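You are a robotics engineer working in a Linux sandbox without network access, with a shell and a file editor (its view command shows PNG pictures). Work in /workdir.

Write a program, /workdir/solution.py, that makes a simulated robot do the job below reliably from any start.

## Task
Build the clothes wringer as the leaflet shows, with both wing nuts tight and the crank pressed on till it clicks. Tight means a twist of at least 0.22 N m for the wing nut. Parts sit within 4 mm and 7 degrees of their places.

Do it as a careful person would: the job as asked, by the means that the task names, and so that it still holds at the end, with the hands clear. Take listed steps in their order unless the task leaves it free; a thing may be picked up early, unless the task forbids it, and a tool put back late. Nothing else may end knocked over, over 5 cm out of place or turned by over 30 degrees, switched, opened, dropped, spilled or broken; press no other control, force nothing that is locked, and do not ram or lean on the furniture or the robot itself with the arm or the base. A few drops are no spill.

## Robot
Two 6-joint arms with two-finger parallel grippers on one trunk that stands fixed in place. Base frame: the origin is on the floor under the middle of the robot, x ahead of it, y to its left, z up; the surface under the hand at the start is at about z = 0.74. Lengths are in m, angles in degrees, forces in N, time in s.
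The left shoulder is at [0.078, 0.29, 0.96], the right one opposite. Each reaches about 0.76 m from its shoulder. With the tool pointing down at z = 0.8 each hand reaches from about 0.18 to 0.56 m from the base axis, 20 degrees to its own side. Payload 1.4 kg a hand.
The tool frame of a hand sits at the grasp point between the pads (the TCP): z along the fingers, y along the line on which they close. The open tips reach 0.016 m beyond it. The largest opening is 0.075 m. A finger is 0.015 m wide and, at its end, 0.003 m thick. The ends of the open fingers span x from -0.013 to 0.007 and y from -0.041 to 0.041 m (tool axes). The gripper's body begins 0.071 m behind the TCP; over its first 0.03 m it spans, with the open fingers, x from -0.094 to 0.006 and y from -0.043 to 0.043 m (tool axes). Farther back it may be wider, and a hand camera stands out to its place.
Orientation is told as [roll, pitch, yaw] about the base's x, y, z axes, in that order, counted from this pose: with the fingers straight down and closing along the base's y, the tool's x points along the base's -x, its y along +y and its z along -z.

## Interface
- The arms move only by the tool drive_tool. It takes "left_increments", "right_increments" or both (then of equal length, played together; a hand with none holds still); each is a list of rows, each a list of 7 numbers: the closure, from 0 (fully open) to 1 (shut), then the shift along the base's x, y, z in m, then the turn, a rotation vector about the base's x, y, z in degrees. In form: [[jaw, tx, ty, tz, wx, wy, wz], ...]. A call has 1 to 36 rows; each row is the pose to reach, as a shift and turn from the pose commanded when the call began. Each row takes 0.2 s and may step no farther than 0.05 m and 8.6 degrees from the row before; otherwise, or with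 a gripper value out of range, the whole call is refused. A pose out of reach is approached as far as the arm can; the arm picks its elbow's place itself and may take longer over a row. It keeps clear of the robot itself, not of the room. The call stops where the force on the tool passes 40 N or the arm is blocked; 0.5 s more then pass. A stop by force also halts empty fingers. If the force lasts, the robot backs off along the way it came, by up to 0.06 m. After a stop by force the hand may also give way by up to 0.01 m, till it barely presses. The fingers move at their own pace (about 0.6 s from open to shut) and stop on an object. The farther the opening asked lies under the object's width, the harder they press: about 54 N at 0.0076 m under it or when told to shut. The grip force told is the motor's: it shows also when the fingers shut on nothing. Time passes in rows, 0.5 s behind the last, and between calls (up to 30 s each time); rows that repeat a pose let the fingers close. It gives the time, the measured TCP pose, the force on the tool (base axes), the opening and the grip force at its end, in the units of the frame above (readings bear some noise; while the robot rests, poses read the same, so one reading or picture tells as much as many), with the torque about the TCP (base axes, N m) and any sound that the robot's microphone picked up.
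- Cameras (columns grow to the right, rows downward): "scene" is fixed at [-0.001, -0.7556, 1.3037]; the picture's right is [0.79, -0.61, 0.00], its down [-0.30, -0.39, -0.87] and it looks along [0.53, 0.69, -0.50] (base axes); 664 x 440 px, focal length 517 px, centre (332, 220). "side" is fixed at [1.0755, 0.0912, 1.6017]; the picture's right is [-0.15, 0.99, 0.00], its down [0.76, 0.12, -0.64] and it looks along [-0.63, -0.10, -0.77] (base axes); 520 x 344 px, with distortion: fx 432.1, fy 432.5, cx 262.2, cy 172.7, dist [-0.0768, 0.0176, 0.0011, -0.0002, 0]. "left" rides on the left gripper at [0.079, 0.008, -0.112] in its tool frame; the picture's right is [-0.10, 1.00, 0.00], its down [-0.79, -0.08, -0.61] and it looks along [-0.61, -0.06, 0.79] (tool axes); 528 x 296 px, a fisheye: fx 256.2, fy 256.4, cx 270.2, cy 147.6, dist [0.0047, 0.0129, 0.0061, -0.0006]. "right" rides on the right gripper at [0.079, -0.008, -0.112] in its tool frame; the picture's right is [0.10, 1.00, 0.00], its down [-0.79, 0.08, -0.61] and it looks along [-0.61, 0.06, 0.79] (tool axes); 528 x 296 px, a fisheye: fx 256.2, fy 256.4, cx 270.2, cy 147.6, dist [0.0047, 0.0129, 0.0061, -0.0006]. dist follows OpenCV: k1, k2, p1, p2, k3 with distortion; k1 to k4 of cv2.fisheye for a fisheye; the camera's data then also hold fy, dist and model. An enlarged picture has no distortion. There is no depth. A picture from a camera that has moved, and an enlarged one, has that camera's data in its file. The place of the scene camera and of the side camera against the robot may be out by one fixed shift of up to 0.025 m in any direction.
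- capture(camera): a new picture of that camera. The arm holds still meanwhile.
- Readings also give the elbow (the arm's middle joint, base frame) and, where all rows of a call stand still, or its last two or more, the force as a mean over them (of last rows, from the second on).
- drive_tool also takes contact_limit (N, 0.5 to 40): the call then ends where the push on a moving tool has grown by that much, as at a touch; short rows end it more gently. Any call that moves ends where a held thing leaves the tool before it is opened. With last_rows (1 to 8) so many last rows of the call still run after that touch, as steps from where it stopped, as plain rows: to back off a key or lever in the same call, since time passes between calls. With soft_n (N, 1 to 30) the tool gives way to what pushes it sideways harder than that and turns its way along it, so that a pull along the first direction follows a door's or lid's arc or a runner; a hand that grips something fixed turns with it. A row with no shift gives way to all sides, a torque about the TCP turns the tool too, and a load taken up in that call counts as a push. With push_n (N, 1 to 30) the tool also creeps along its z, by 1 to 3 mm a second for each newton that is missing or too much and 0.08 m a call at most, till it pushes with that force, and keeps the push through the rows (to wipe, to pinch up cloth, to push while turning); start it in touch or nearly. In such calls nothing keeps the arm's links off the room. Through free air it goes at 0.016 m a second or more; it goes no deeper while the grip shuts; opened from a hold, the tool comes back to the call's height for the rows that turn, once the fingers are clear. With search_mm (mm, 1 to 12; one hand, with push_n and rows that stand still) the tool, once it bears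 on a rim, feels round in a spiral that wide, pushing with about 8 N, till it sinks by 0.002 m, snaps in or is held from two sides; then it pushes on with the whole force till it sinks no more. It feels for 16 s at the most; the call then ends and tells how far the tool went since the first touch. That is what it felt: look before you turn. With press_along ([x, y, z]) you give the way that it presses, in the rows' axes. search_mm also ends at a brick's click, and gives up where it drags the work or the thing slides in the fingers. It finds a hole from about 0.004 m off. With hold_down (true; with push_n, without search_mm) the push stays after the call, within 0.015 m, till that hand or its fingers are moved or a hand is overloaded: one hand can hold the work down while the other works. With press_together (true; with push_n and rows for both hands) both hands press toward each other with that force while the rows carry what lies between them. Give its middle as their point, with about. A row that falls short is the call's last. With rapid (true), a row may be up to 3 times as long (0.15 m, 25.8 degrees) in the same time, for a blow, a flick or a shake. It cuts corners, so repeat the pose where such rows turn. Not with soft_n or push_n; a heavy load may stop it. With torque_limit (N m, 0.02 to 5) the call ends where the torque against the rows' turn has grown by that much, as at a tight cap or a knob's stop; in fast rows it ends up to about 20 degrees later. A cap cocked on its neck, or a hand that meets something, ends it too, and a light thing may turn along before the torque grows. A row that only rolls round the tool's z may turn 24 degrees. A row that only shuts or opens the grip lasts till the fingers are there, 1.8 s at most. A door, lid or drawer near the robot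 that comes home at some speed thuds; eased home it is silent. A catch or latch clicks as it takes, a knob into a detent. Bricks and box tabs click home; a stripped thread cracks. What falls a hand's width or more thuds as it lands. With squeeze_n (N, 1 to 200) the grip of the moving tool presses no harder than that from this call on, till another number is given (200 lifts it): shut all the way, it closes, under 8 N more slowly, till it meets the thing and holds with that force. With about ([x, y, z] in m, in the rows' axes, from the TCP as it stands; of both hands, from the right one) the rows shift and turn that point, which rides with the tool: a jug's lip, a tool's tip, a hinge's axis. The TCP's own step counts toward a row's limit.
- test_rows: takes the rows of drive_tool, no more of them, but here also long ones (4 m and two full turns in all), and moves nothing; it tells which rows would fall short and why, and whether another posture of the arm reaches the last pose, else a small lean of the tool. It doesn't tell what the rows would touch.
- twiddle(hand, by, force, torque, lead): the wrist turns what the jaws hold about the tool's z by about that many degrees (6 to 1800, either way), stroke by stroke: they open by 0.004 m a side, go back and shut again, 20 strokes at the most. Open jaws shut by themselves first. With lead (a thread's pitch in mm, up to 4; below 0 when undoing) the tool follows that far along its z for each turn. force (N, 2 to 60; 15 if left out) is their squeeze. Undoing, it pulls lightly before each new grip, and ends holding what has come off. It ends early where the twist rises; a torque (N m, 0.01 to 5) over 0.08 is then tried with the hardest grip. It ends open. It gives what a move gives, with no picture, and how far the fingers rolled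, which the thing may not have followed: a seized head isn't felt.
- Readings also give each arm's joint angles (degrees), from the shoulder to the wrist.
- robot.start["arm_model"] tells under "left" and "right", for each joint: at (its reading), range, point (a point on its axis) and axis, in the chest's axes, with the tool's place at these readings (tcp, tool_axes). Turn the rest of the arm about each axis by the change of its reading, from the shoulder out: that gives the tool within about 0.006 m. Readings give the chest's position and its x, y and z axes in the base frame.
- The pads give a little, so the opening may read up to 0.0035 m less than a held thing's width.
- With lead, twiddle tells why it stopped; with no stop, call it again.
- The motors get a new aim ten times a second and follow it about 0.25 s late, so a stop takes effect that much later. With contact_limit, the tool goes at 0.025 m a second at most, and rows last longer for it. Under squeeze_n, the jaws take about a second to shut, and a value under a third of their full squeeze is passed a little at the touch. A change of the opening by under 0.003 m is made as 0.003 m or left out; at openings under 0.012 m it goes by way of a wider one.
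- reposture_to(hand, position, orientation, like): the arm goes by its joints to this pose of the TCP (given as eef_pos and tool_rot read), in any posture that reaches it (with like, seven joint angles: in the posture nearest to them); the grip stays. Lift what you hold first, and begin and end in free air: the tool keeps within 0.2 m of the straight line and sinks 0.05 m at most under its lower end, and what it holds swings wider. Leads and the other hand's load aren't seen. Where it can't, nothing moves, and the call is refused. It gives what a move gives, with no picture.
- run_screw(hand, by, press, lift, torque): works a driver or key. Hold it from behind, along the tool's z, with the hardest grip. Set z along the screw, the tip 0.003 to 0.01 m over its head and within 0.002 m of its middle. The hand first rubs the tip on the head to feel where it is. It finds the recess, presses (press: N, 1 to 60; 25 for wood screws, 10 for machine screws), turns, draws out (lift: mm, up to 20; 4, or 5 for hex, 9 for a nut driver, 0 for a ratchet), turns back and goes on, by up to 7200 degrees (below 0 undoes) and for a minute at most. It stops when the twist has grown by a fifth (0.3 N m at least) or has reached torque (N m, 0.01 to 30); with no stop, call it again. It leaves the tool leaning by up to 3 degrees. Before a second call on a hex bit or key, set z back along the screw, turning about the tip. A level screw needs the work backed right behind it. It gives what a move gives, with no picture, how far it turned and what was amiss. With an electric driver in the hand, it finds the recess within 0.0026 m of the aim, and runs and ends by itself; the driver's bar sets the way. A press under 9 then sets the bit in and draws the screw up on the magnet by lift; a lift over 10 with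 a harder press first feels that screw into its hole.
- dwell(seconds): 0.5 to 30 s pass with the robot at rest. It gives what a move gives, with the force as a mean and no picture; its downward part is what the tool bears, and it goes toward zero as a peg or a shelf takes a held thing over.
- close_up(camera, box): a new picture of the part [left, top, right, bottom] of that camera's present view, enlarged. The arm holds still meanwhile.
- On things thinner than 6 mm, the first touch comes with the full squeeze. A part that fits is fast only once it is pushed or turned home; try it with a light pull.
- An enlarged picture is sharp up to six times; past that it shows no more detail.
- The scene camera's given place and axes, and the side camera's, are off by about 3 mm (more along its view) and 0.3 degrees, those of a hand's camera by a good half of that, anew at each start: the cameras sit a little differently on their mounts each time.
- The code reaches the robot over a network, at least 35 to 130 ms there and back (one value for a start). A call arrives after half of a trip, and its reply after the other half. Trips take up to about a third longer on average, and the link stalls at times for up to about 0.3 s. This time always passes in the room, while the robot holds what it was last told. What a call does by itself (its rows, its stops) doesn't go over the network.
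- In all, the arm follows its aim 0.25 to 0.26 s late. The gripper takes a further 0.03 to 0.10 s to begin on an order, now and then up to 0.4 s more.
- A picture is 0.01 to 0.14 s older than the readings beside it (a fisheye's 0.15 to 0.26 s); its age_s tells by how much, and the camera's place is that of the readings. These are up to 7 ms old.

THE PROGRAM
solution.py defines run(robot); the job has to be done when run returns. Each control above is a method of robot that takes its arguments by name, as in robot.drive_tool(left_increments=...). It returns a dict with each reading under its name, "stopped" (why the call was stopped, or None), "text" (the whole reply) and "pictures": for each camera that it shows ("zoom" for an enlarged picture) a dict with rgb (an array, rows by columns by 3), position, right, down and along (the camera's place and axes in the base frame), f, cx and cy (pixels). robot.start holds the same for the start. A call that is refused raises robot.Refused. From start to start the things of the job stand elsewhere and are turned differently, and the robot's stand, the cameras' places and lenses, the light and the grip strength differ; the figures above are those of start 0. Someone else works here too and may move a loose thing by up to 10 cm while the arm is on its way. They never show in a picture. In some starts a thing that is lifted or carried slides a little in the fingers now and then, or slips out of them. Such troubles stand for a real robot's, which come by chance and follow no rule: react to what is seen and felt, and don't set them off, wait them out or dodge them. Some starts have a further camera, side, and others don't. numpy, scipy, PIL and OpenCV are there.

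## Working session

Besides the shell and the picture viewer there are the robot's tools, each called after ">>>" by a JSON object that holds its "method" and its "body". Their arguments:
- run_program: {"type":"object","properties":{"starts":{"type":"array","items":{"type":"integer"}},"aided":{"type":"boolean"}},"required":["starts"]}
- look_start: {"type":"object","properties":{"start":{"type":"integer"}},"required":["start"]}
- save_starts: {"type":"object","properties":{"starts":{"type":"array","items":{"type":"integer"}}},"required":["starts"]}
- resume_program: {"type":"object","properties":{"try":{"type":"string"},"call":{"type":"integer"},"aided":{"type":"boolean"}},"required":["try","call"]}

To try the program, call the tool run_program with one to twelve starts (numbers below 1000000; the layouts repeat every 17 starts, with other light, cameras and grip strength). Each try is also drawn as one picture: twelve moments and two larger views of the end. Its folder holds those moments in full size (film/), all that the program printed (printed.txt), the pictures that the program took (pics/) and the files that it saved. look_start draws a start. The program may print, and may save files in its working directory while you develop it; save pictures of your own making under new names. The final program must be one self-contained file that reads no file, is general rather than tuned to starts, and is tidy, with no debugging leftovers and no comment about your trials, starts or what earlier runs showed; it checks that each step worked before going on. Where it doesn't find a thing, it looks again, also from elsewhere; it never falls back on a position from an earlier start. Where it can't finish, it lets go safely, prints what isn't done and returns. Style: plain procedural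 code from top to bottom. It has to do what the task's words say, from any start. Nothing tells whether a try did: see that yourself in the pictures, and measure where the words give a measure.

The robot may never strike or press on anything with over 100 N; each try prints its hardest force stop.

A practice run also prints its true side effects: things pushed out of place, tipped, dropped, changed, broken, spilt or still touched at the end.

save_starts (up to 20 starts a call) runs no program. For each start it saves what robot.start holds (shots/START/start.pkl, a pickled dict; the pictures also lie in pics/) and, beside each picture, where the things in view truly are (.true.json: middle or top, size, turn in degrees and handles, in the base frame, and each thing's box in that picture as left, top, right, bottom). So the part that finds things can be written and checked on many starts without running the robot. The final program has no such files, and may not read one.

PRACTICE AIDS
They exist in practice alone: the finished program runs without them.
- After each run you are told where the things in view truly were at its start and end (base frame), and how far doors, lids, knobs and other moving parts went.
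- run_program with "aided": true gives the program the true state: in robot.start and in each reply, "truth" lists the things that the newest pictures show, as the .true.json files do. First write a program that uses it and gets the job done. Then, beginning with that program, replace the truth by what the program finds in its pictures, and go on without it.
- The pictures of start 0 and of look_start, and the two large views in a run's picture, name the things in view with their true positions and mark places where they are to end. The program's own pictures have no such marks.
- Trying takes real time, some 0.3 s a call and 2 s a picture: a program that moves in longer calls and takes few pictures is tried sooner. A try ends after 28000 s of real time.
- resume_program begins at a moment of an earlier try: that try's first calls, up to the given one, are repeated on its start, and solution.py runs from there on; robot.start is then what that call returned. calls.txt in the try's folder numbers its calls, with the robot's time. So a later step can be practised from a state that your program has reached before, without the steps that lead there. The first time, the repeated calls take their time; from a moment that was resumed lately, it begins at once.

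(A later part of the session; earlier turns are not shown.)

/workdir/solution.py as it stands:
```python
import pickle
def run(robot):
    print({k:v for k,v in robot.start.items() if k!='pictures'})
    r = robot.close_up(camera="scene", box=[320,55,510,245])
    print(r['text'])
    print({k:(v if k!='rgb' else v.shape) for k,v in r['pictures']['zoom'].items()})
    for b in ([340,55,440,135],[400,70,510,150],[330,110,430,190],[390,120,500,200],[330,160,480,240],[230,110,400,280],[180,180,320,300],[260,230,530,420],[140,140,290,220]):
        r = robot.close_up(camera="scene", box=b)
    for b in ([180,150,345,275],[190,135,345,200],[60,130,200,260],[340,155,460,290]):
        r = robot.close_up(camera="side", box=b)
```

View /workdir/v/scene_a.png

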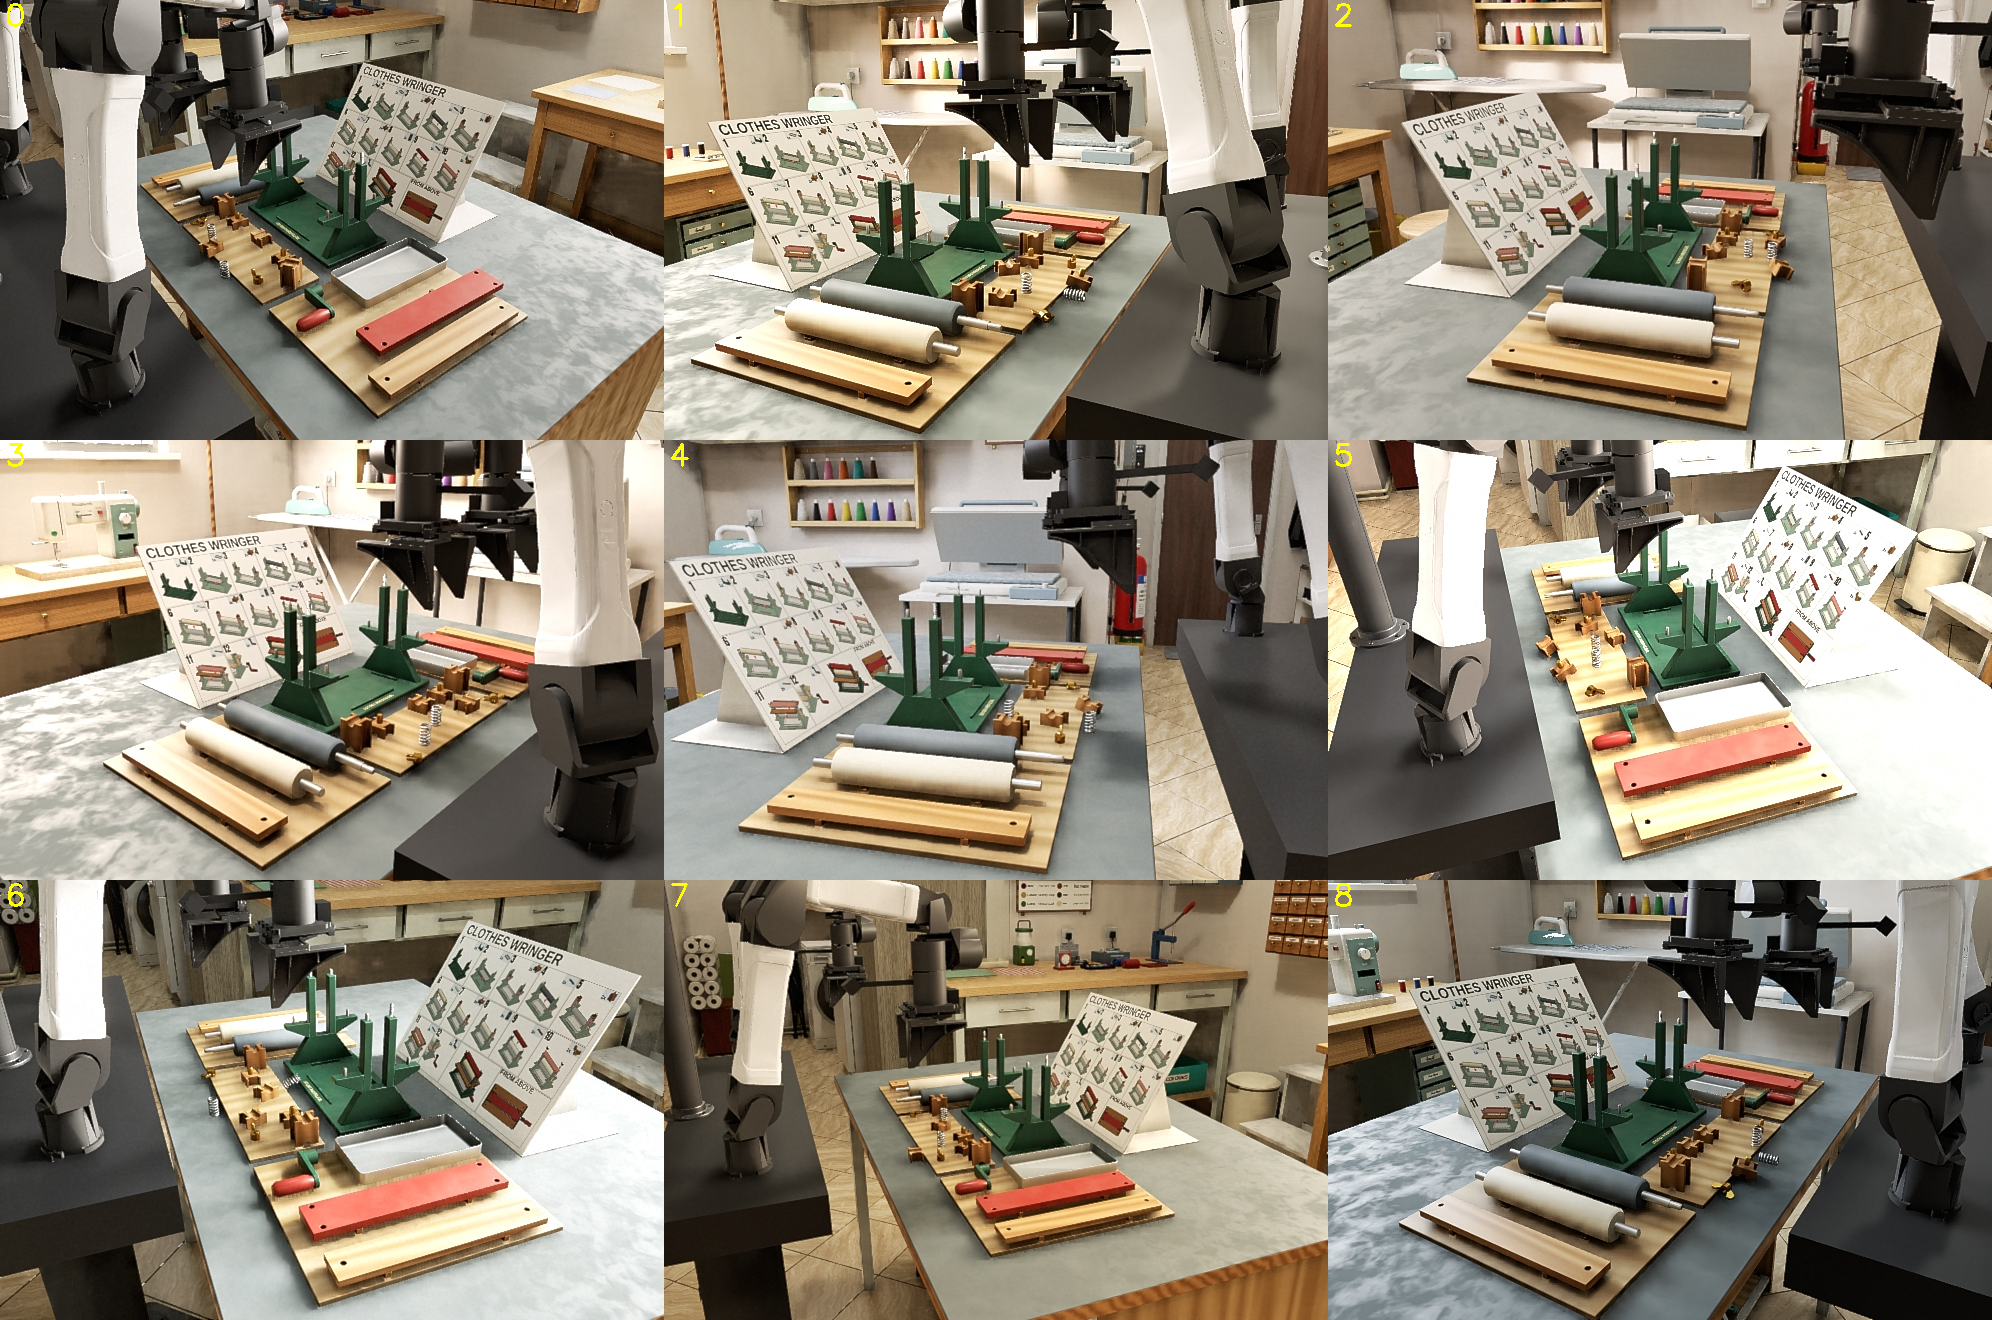

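View /workdir/v/side_a.png

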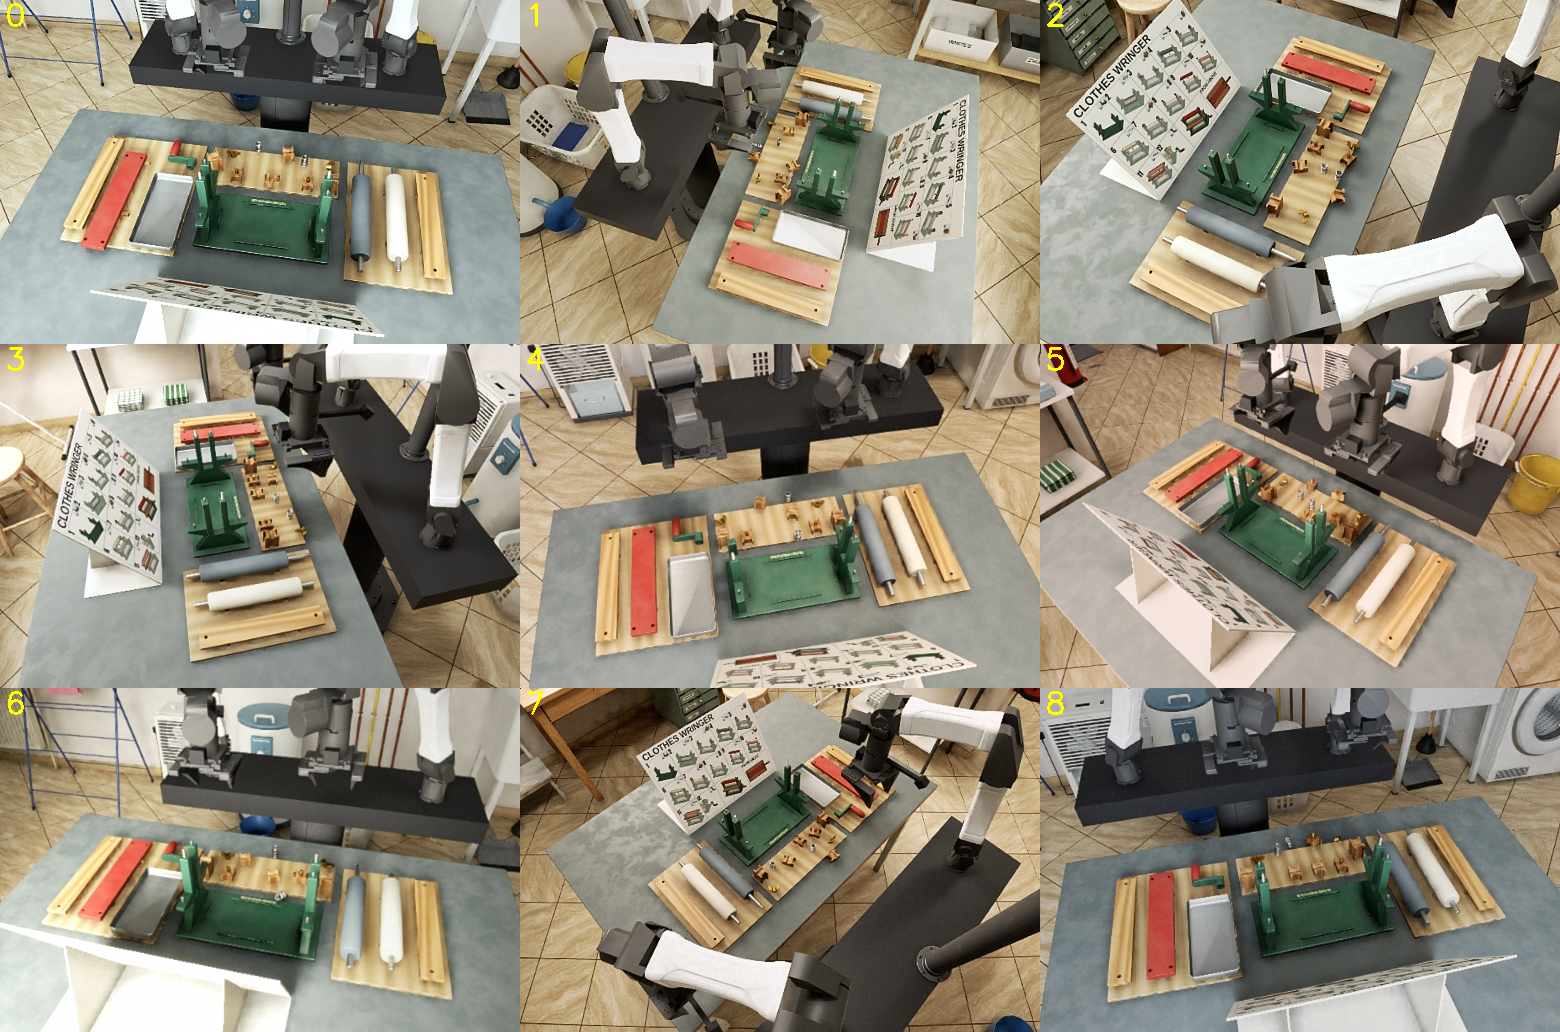

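View /workdir/v/right_a.png

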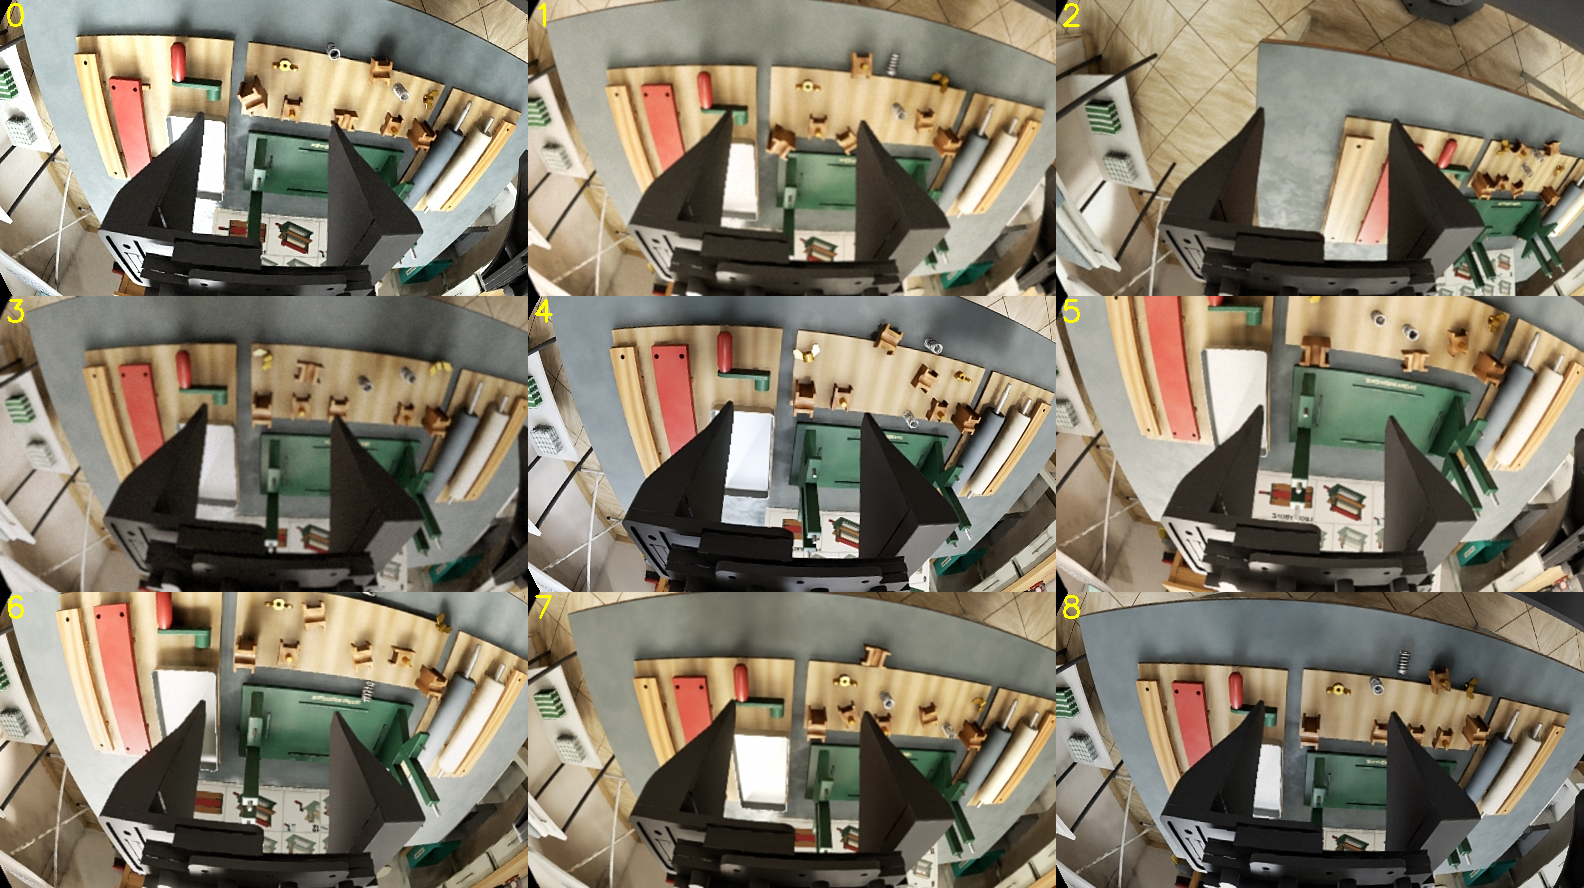

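```bash
cd /workdir; mkdir -p dev
cat > dev/kin.py <<'EOF'
import numpy as np
from scipy.spatial.transform import Rotation as Rot
DOWN=np.diag([-1.,1.,-1.])
def rpy(r): return Rot.from_euler('xyz',r,degrees=True).as_matrix()@DOWN
def T(p=(0,0,0),R=np.eye(3)):
    M=np.eye(4);M[:3,:3]=R;M[:3,3]=p;return M
def rv(v): return Rot.from_rotvec(np.radians(v)).as_matrix()
LIM=np.array([[-148,173],[-88,118],[2,175],[-88,88],[2,178],[-118,118.]])
def ik(hand,M):
    s=1 if hand=='left' else -1
    R=M[:3,:3];P=M[:3,3]-0.044*R[:,0]-0.1665*R[:,2]-np.array([0.06,0.3*s,0.96])
    az=np.arctan2(P[1],P[0]);u=np.array([np.cos(az),np.sin(az),0]);n=np.array([-u[1],u[0],0])
    z=R[:,2];lat=np.arcsin(np.clip(z@n,-1,1));pit=np.arctan2(z@u,z[2])
    pit=pit%(2*np.pi)
    w=np.array([P@u-0.02-0.0738*np.sin(pit),P[2]-0.0738*np.cos(pit)])
    a,b=0.264,0.2524;d=np.linalg.norm(w)
    c=(d*d-a*a-b*b)/(2*a*b)
    if abs(c)>1: return None
    e=np.arccos(c);q2=np.arctan2(w[0],w[1])-np.arctan2(b*np.sin(e),a+b*np.cos(e))
    q3=e+np.radians(13.76);q4=pit-q2-q3
    a6=-np.cos(pit)*u+np.sin(pit)*np.array([0,0,1.])
    x0=-a6;y0=np.cross(z,x0)
    roll=np.arctan2(R[:,0]@y0,R[:,0]@x0)
    return np.degrees([-s*az,q2,q3,q4,np.pi/2+s*lat,-s*roll])
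def margin(hand,M):
    q=ik(hand,M)
    if q is None: return -99
    m=np.minimum(q-LIM[:,0],LIM[:,1]-q);m[2]=q[2]-13.76-10
    return m.min()
if __name__=='__main__':
    print(ik('left',T([0.2992, 0.1458, 0.9904],rpy([-0.5,0,-0.3]))))
    print(ik('right',T([0.3093, -0.1246, 0.99],rpy([0.5,-0.1,0.2]))))
    for fx,fy in [(0.455,0.01),(0.455,.11),(.505,-.09),(.555,.01),(.555,.11),(.605,.06)]:
        for name,dx,dy,z in [('postR',0.02,-.125,.96),('postL',0.0,.125,.96),('seatR',0,-.125,.83),('mid top',0,0,.97),('mid low',0,0,.84),('farboard',.055,0,.86)]:
            out=[]
            for h in ('left','right'):
                ok=[t for t in range(-20,91,5) if margin(h,T([fx+dx,fy+dy,z],rpy([0,-t,0])))>2]
                out.append(f'{h} {ok[0] if ok else None}..{ok[-1] if ok else None}')
            print(fx,fy,name,out)
EOF
python3 dev/kin.py
```

```text
[28.3761965  10.79261131 90.38711093 78.58495043 89.55884    28.07710248]
[30.71742385 15.03108577 85.23051971 79.39834393 89.62004337 30.51811505]
0.455 0.01 postR ['left 50..90', 'right 10..90']
0.455 0.01 postL ['left 5..90', 'right 50..90']
0.455 0.01 seatR ['left 30..90', 'right -10..80']
0.455 0.01 mid top ['left 20..90', 'right 25..90']
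0.455 0.01 mid low ['left 5..85', 'right 10..90']
0.455 0.01 farboard ['left 20..90', 'right 20..90']
0.455 0.11 postR ['left 25..90', 'right 20..90']
0.455 0.11 postL ['left 0..90', 'right 80..90']
0.455 0.11 seatR ['left 10..90', 'right 5..85']
0.455 0.11 mid top ['left 10..90', 'right 45..90']
0.455 0.11 mid low ['left -5..80', 'right 30..90']
0.455 0.11 farboard ['left 5..85', 'right 45..90']
0.505 -0.09 postR ['left 85..90', 'right 15..90']
0.505 -0.09 postL ['left 25..90', 'right 35..90']
0.505 -0.09 seatR ['left 75..90', 'right -5..80']
0.505 -0.09 mid top ['left 50..90', 'right 20..90']
0.505 -0.09 mid low ['left 35..90', 'right 5..85']
0.505 -0.09 farboard ['left 50..90', 'right 20..90']
0.555 0.01 postR ['left 65..90', 'right 30..90']
0.555 0.01 postL ['left 25..90', 'right 65..90']
0.555 0.01 seatR ['left 50..90', 'right 15..85']
0.555 0.01 mid top ['left 40..90', 'right 45..90']
0.555 0.01 mid low ['left 30..90', 'right 30..90']
0.555 0.01 farboard ['left 40..90', 'right 45..90']
0.555 0.11 postR ['left 45..90', 'right 40..90']
0.555 0.11 postL ['left 20..90', 'right None..None']
0.555 0.11 seatR ['left 30..90', 'right 25..90']
0.555 0.11 mid top ['left 30..90', 'right 60..90']
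0.555 0.11 mid low ['left 15..90', 'right 50..90']
0.555 0.11 farboard ['left 30..90', 'right 65..90']
0.605 0.06 postR ['left 65..90', 'right 45..90']
0.605 0.06 postL ['left 30..90', 'right None..None']
0.605 0.06 seatR ['left 50..90', 'right 30..90']
0.605 0.06 mid top ['left 45..90', 'right 60..90']
0.605 0.06 mid low ['left 30..90', 'right 50..90']
0.605 0.06 farboard ['left 45..90', 'right 65..90']
```

```bash
cd /workdir; cat > dev/ex.py <<'EOF'
import pickle, time, sys, os
class X: pass
S=X()
def init(robot):
    S.robot=robot;S.r=robot.start;S.log=[];S.n=0
    S.cmd={h:meas(h) for h in('left','right')};S.jaw={h:1-S.r[h+'_gripper_width']/0.075 for h in S.cmd}
    S.jaw={h:min(1,max(0,j)) for h,j in S.jaw.items()}
def meas(h): return T(S.r[h+'_eef_pos'],rpy(S.r[h+'_tool_rot']))
def call(name,**k):
    t=time.time();r=getattr(S.robot,name)(**k);S.n+=1
    if 'left_eef_pos' in r: S.r=r
    e={a:b for a,b in r.items() if a not in('pictures','text')};e['call']=name;e['args']=k;e['wall']=time.time()-t;e['n']=S.n;e['text']=r['text']
    e['cams']={c:{a:b for a,b in p.items() if a!='rgb'} for c,p in r.get('pictures',{}).items()}
    e['cmd']={h:m.copy() for h,m in S.cmd.items()}
    S.log.append(e);return r
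def save(): pickle.dump(S.log,open('log.pkl','wb'))
def go(h,M,jaw=None,step=0.04,astep=7,hold=0,**k):
    A=S.cmd[h]
    if jaw is None: jaw=S.jaw[h]
    d=M[:3,3]-A[:3,3];w=Rot.from_matrix(M[:3,:3]@A[:3,:3].T).as_rotvec(degrees=True)
    n=int(max(1,np.ceil(np.linalg.norm(d)/step),np.ceil(np.linalg.norm(w)/astep)))
    rows=[[jaw,*(d*i/n),*(w*i/n)] for i in list(range(1,n+1))+[n]*hold]
    S.cmd[h]=M.copy();S.jaw[h]=jaw
    r=call('drive_tool',**{h+'_increments':[[float(x) for x in q] for q in rows]},**k)
    if r['stopped']: print('STOP',r['stopped'])
    return r
def show(h,tag=''):
    m=meas(h);c=S.cmd[h]
    print(tag,h,'t',S.r['time_s'],'pos',m[:3,3],'err mm',np.round((m[:3,3]-c[:3,3])*1e3,1),'deg',np.round(Rot.from_matrix(m[:3,:3]@c[:3,:3].T).as_rotvec(degrees=True),1),'F',S.r[h+'_wrist_force'],'w',S.r[h+'_gripper_width'])
def pose(p,tilt=0,yaw=0,roll=0): return T(p,rv([0,0,yaw])@rv([0,-tilt,0])@rv([0,0,roll])@DOWN)
def lookpose(target,dist,tilt,yaw,up=14):
    R=pose((0,0,0),tilt,yaw)[:3,:3];a=np.radians(37.6-up)
    d=R@np.array([-np.sin(a),0,np.cos(a)]);cam=np.array(target)-dist*d
    return T(cam-R@np.array([0.079,0,-0.112]),R)
def proj(c,P):
    v=np.array(P)-c['position'];x,y,z=v@c['right'],v@c['down'],v@c['along']
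    if c.get('model')=='fisheye':
        r=np.hypot(x,y);th=np.arctan2(r,z);k=c['dist'];td=th*(1+k[0]*th**2+k[1]*th**4+k[2]*th**6+k[3]*th**8)
        return c['cx']+c['f']*td*x/r,c['cy']+c['fy']*td*y/r
    return c['cx']+c['f']*x/z,c['cy']+c['f']*y/z
def camnow(h):
    c=dict(S.robot.start['pictures'][h]);M0=T(S.robot.start[h+'_eef_pos'],rpy(S.robot.start[h+'_tool_rot']));D=meas(h)@np.linalg.inv(M0)
    c['position']=D[:3,:3]@c['position']+D[:3,3]
    for k in('right','down','along'): c[k]=D[:3,:3]@c[k]
    return c
def zoom(h,P,rad):
    c=camnow(h) if h in S.cmd else S.robot.start['pictures'][h]
    u,v=proj(c,P);s=c['f']*rad/np.linalg.norm(np.array(P)-c['position']);H,W=c['rgb'].shape[:2]
    b=[int(max(0,u-s*W/H)),int(max(0,v-s)),int(min(W,u+s*W/H)),int(min(H,v+s))]
    try: return call('close_up',camera=h,box=b)
    except S.robot.Refused as e: print('refused',b,e)
EOF
cat > dev/e1.py <<'EOF'
def run(robot):
    init(robot);print(os.getcwd(),os.path.exists('/workdir/dev'))
    r=go('left',pose([0.32,0.2,1.05],20));show('left');print(r['text'][:1500]);print(list(r['pictures']))
    go('right',pose([0.32,-0.25,1.05],20));show('right')
    F=np.array([0.555,0.01,0.74])
    for h,s in(('left',1),('right',-1)):
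        for tgt,d,tilt,yaw in [([0,0,.08],.40,25,-30*s),([0,-.125*s,.12],.42,35,-55*s),([0,.125*s,.12],.33,30,0),([0,.125*s,.12],.33,30,-50*s),([0,0,.02],.42,0,-20*s),([0,.125*s,.2],.2,30,-10*s)]:
            M=lookpose(F+tgt,d,tilt,yaw)
            if M[2,3]<0.99 and abs(M[0,3]-.555)<0.08 and abs(M[1,3])<.2: print('low',M[:3,3]);M[2,3]=0.99
            if margin(h,M)<0: print('no',M[:3,3],ik(h,M));continue
            go(h,M,hold=1);show(h)
            call('capture',camera=h)
            zoom(h,F+tgt,0.13 if tgt[1]==0 else 0.1 if d>.3 else .04)
        go(h,pose([0.3,0.3*s,1.05],20))
    save()
    print([(e['call'],round(e['wall'],2)) for e in S.log])
EOF
cat dev/kin.py | sed '/^if __name__/,$d' > dev/kin_.py; cat dev/kin_.py dev/ex.py dev/e1.py > solution.py
```

```text
(no output)
```

>>> {"method": "run_program", "body": {"starts": [0]}}

```text
start 0: the program ran to its end; ended at 30 s after 34 calls; force stops 0; side effects: none; picture: runs/003_start0/film.png
truly, at the start (base frame, m): wringer frame middle [0.555, 0.01, 0.843], turned -90.0 degrees; drip pan middle [0.555, -0.227, 0.759], turned 0.0 degrees; bottom bearing middle [0.428, 0.01, 0.758], turned 2.0 degrees; tall bearing middle [0.423, 0.156, 0.77], turned -90.0 degrees; pinned bearing middle [0.423, 0.098, 0.764], turned -90.0 degrees; coil spring middle [0.357, 0.084, 0.763], turned -55.0 degrees; feed board middle [0.495, 0.385, 0.761], turned 0.0 degrees; bottom bearing middle [0.334, 0.04, 0.758], turned -77.0 degrees; tall bearing middle [0.401, -0.138, 0.77], turned -56.0 degrees; pinned bearing middle [0.423, -0.078, 0.764], turned -90.0 degrees; coil spring middle [0.321, -0.039, 0.755], turned 87.0 degrees; feed board middle [0.495, -0.418, 0.761], turned 0.0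 degrees; grey roller middle [0.493, 0.226, 0.77], turned -90.0 degrees; cream roller middle [0.495, 0.306, 0.77], turned -90.0 degrees; red bridge middle [0.537, -0.35, 0.762], turned -1.0 degrees; wing nut middle [0.36, 0.151, 0.756], turned -177.0 degrees
truly, at the end (base frame, m): wringer frame middle [0.555, 0.01, 0.843], turned -90.0 degrees; drip pan middle [0.555, -0.227, 0.759], turned 0.0 degrees; bottom bearing middle [0.428, 0.01, 0.758], turned 2.0 degrees; tall bearing middle [0.423, 0.156, 0.77], turned -90.0 degrees; pinned bearing middle [0.423, 0.098, 0.764], turned -90.0 degrees; coil spring middle [0.357, 0.084, 0.763], turned -55.0 degrees; feed board middle [0.495, 0.385, 0.761], turned 0.0 degrees; bottom bearing middle [0.334, 0.04, 0.758], turned -77.0 degrees; tall bearing middle [0.401, -0.138, 0.77], turned -56.0 degrees; pinned bearing middle [0.423, -0.078, 0.764], turned -90.0 degrees; coil spring middle [0.321, -0.039, 0.755], turned 87.0 degrees; feed board middle [0.495, -0.418, 0.761], turned 0.0 degrees; grey roller middle [0.493, 0.226, 0.77], turned -90.0 degrees; cream roller middle [0.495, 0.306, 0.77], turned -90.0 degrees; red bridge middle [0.537, -0.35, 0.762], turned -1.0 degrees; wing nut middle [0.36, 0.151, 0.756], turned -177.0 degrees
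231]
right_eef_pos: [0.3094, -0.1246, 0.99]
right_tool_rot: [0.5, -0.1, 0.2]
right_wrist_force: [-1.4, 0.3, 0.8]
right_torque: [-0.03, 0.01, 0.02]
right_gripper_width: 0.075
right_finger_force: 0.2
right_joint angles: [30.7, 15.1, 0.0, 85.2, 79.4, 89.6, 30.5]
right_elbow: [0.136, -0.2549, 1.2151]
left joints allow a turn about the tool's z of: [150.0, -100.0]
chest position: [-0.0, -0.0, 0.9601]
chest axes: [[1.0, 0.0, 0.0], [0.0, 1.0, 0.0], [0.0, 0.0, 1.0]]
[]
 right t 2.6 pos [ 0.3227 -0.2471  1.0518] err mm [2.7 2.9 1.8] deg [ 0.   0.6 -0.2] F [2.2, -0.2, 2.3] w 0.075
 left t 4.4 pos [0.3966 0.1046 1.0167] err mm [-1.6  4.   0.3] deg [0.3 0.2 0.8] F [-0.9, -0.1, -1.5] w 0.075
 left t 6.2 pos [0.4185 0.0761 1.0318] err mm [-4.8  3.1 -0.6] deg [0.5 0.3 0.4] F [-2.7, 1.0, -1.0] w 0.075
 left t 8.9 pos [0.4162 0.1311 0.9979] err mm [ 2.4 -3.9 -0.4] deg [-0.7 -0.2 -0.9] F [2.5, -1.7, 0.8] w 0.075
 left t 11.6 pos [0.463  0.2431 0.9983] err mm [-1.2 -0.1 -0. ] deg [ 0.2 -0.6  0.4] F [-1.4, -0.3, -0.8] w 0.075
no [0.4712296  0.04048993 1.03287235] None
 left t 13.8 pos [0.519  0.1432 1.0044] err mm [0.  1.9 3.2] deg [-0.4 -0.4 -0.3] F [-3.1, 1.6, -2.4] w 0.075
 right t 17.9 pos [ 0.3953 -0.0831  1.0165] err mm [-2.9 -2.5  0.1] deg [-0.4  0.3 -0.9] F [-2.5, -2.4, -2.6] w 0.075
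 right t 19.7 pos [ 0.4178 -0.0532  1.0322] err mm [-5.5 -0.2 -0.2] deg [-0.4  0.3 -0.3] F [-3.8, -1.4, -2.6] w 0.075
 right t 22.4 pos [ 0.4149 -0.1109  0.9988] err mm [1.1 4.1 0.5] deg [ 0.2 -0.5  0.7] F [0.3, 0.2, 0.1] w 0.075
 right t 25.0 pos [ 0.4627 -0.2229  0.9988] err mm [-1.5  0.3  0.5] deg [-0.  -0.3 -0.4] F [-1.7, 0.5, -0.7] w 0.075
no [ 0.4712296  -0.02048993  1.03287235] None
 right t 27.2 pos [ 0.5194 -0.1237  1.0032] err mm [ 0.4 -2.4  2. ] deg [ 0.2 -0.6  0.5] F [-4.7, -2.8, -3.0] w 0.075
[('drive_tool', 0.75), ('drive_tool', 0.85), ('drive_tool', 1.03), ('capture', 1.21), ('close_up', 0.72), ('drive_tool', 0.98), ('capture', 0.97), ('close_up', 0.68), ('drive_tool', 1.49), ('capture', 0.71), ('close_up', 0.73), ('drive_tool', 1.46), ('capture', 0.82), ('close_up', 0.6), ('drive_tool', 1.2), ('capture', 0.69), ('close_up', 0.52), ('drive_tool', 1.23), ('drive_tool', 1.1), ('capture', 1.04), ('close_up', 0.77), ('drive_tool', 0.96), ('capture', 1.15), ('close_up', 0.66), ('drive_tool', 1.45), ('capture', 0.65), ('close_up', 0.62), ('drive_tool', 1.44), ('capture', 0.85), ('close_up', 0.64), ('drive_tool', 1.24), ('capture', 0.62), ('close_up', 0.54), ('drive_tool', 1.47)]
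```

```bash
cd /workdir; d=$(ls -d runs/* | tail -1); ls $d $d/pics | tr '\n' ' '; cat $d/printed.txt; head -8 $d/calls.txt | cut -c1-200
```

```text
runs/003_start0: calls.txt film film.png log.pkl pics printed.txt solution.py  runs/003_start0/pics: 000_left.json 000_left.png 000_right.json 000_right.png 000_scene.json 000_scene.png 000_side.json 000_side.png 004_left.json 004_left.png 005_zoom.json 005_zoom.png 008_left.json 008_left.png 009_zoom.json 009_zoom.png 011_left.json 011_left.png 012_zoom.json 012_zoom.png 015_left.json 015_left.png 016_zoom.json 016_zoom.png 018_left.json 018_left.png 019_zoom.json 019_zoom.png 023_right.json 023_right.png 024_zoom.json 024_zoom.png 026_right.json 026_right.png 027_zoom.json 027_zoom.png 029_right.json 029_right.png 030_zoom.json 030_zoom.png 033_right.json 033_right.png 034_zoom.json 034_zoom.png 036_right.json 036_right.png 037_zoom.json 037_zoom.png /workdir/runs/003_start0 True
 left t 1.2 pos [0.3188 0.1968 1.0494] err mm [-1.2 -3.2 -0.6] deg [-0.4  0.7 -0.2] F [1.4, -1.2, 1.2] w 0.075
time_s: 1.2
left_eef_pos: [0.3188, 0.1968, 1.0494]
left_tool_rot: [-0.4, -19.3, -0.1]
left_wrist_force: [1.4, -1.2, 1.2]
left_torque: [-0.02, 0.03, 0.07]
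left_gripper_width: 0.075
left_finger_force: 0.1
left_joint angles: [22.6, -4.3, 0.0, 92.4, 73.9, 96.9, 21.3]
left_elbow: [0.0599, 0.3, 1.2231]
right_eef_pos: [0.3094, -0.1246, 0.99]
right_tool_rot: [0.5, -0.1, 0.2]
right_wrist_force: [-1.4, 0.3, 0.8]
right_torque: [-0.03, 0.01, 0.02]
right_gripper_width: 0.075
right_finger_force: 0.2
right_joint angles: [30.7, 15.1, 0.0, 85.2, 79.4, 89.6, 30.5]
right_elbow: [0.136, -0.2549, 1.2151]
left joints allow a turn about the tool's z of: [150.0, -100.0]
chest position: [-0.0, -0.0, 0.9601]
chest axes: [[1.0, 0.0, 0.0], [0.0, 1.0, 0.0], [0.0, 0.0, 1.0]]
[]
 right t 2.6 pos [ 0.3227 -0.2471  1.0518] err mm [2.7 2.9 1.8] deg [ 0.   0.6 -0.2] F [2.2, -0.2, 2.3] w 0.075
 left t 4.4 pos [0.3966 0.1046 1.0167] err mm [-1.6  4.   0.3] deg [0.3 0.2 0.8] F [-0.9, -0.1, -1.5] w 0.075
 left t 6.2 pos [0.4185 0.0761 1.0318] err mm [-4.8  3.1 -0.6] deg [0.5 0.3 0.4] F [-2.7, 1.0, -1.0] w 0.075
 left t 8.9 pos [0.4162 0.1311 0.9979] err mm [ 2.4 -3.9 -0.4] deg [-0.7 -0.2 -0.9] F [2.5, -1.7, 0.8] w 0.075
 left t 11.6 pos [0.463  0.2431 0.9983] err mm [-1.2 -0.1 -0. ] deg [ 0.2 -0.6  0.4] F [-1.4, -0.3, -0.8] w 0.075
no [0.4712296  0.04048993 1.03287235] None
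 left t 13.8 pos [0.519  0.1432 1.0044] err mm [0.  1.9 3.2] deg [-0.4 -0.4 -0.3] F [-3.1, 1.6, -2.4] w 0.075
 right t 17.9 pos [ 0.3953 -0.0831  1.0165] err mm [-2.9 -2.5  0.1] deg [-0.4  0.3 -0.9] F [-2.5, -2.4, -2.6] w 0.075
 right t 19.7 pos [ 0.4178 -0.0532  1.0322] err mm [-5.5 -0.2 -0.2] deg [-0.4  0.3 -0.3] F [-3.8, -1.4, -2.6] w 0.075
 right t 22.4 pos [ 0.4149 -0.1109  0.9988] err mm [1.1 4.1 0.5] deg [ 0.2 -0.5  0.7] F [0.3, 0.2, 0.1] w 0.075
 right t 25.0 pos [ 0.4627 -0.2229  0.9988] err mm [-1.5  0.3  0.5] deg [-0.  -0.3 -0.4] F [-1.7, 0.5, -0.7] w 0.075
no [ 0.4712296  -0.02048993  1.03287235] None
 right t 27.2 pos [ 0.5194 -0.1237  1.0032] err mm [ 0.4 -2.4  2. ] deg [ 0.2 -0.6  0.5] F [-4.7, -2.8, -3.0] w 0.075
[('drive_tool', 0.75), ('drive_tool', 0.85), ('drive_tool', 1.03), ('capture', 1.21), ('close_up', 0.72), ('drive_tool', 0.98), ('capture', 0.97), ('close_up', 0.68), ('drive_tool', 1.49), ('capture', 0.71), ('close_up', 0.73), ('drive_tool', 1.46), ('capture', 0.82), ('close_up', 0.6), ('drive_tool', 1.2), ('capture', 0.69), ('close_up', 0.52), ('drive_tool', 1.23), ('drive_tool', 1.1), ('capture', 1.04), ('close_up', 0.77), ('drive_tool', 0.96), ('capture', 1.15), ('close_up', 0.66), ('drive_tool', 1.45), ('capture', 0.65), ('close_up', 0.62), ('drive_tool', 1.44), ('capture', 0.85), ('close_up', 0.64), ('drive_tool', 1.24), ('capture', 0.62), ('close_up', 0.54), ('drive_tool', 1.47)]
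1 1.2 s drive_tool
2 2.6 s drive_tool
3 4.4 s drive_tool
4 4.5 s capture
5 4.6 s close_up
6 6.2 s drive_tool
7 6.3 s capture
8 6.5 s close_up
```

```bash
cd /workdir; cat > dev/sheet.py <<'EOF'
import sys,cv2,numpy as np,glob,os
def sheet(files,out,n=3,scale=1.0):
    ims=[]
    for f in files:
        im=cv2.imread(f)
        if scale!=1: im=cv2.resize(im,None,fx=scale,fy=scale,interpolation=cv2.INTER_AREA if scale<1 else cv2.INTER_CUBIC)
        cv2.putText(im,os.path.basename(f)[:-4],(3,12),0,.42,(0,255,255),1);ims.append(im)
    H=max(i.shape[0] for i in ims);W=max(i.shape[1] for i in ims)
    ims=[cv2.copyMakeBorder(i,0,H-i.shape[0],0,W-i.shape[1],0) for i in ims]
    while len(ims)%n: ims.append(np.zeros_like(ims[0]))
    cv2.imwrite(out,np.vstack([np.hstack(ims[i:i+n]) for i in range(0,len(ims),n)]))
if __name__=='__main__':
    d=sys.argv[1]
    if d=='last': d=sorted(glob.glob('/workdir/runs/*'))[-1]
    elif d.isdigit(): d=glob.glob('/workdir/runs/%03d_*'%int(d))[0]
    n=int(sys.argv[2]);sc=float(sys.argv[3]);fs=[]
    for a in sys.argv[4:]:
        if '-' in a:
            lo,hi=map(int,a.split('-'))
            for i in range(lo,hi+1): fs+=sorted(glob.glob(f'{d}/pics/{i:03d}_*.png'))
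        elif a.isdigit(): fs+=sorted(glob.glob(f'{d}/pics/{int(a):03d}_*.png'))
        else: fs+=sorted(glob.glob(f'{d}/{a}'))
    sheet(fs,'/workdir/v/s.png',n,sc)
EOF
python3 dev/sheet.py last 3 1 4 5 9 12 16 19 24 27 34
```

```text
(no output)
```

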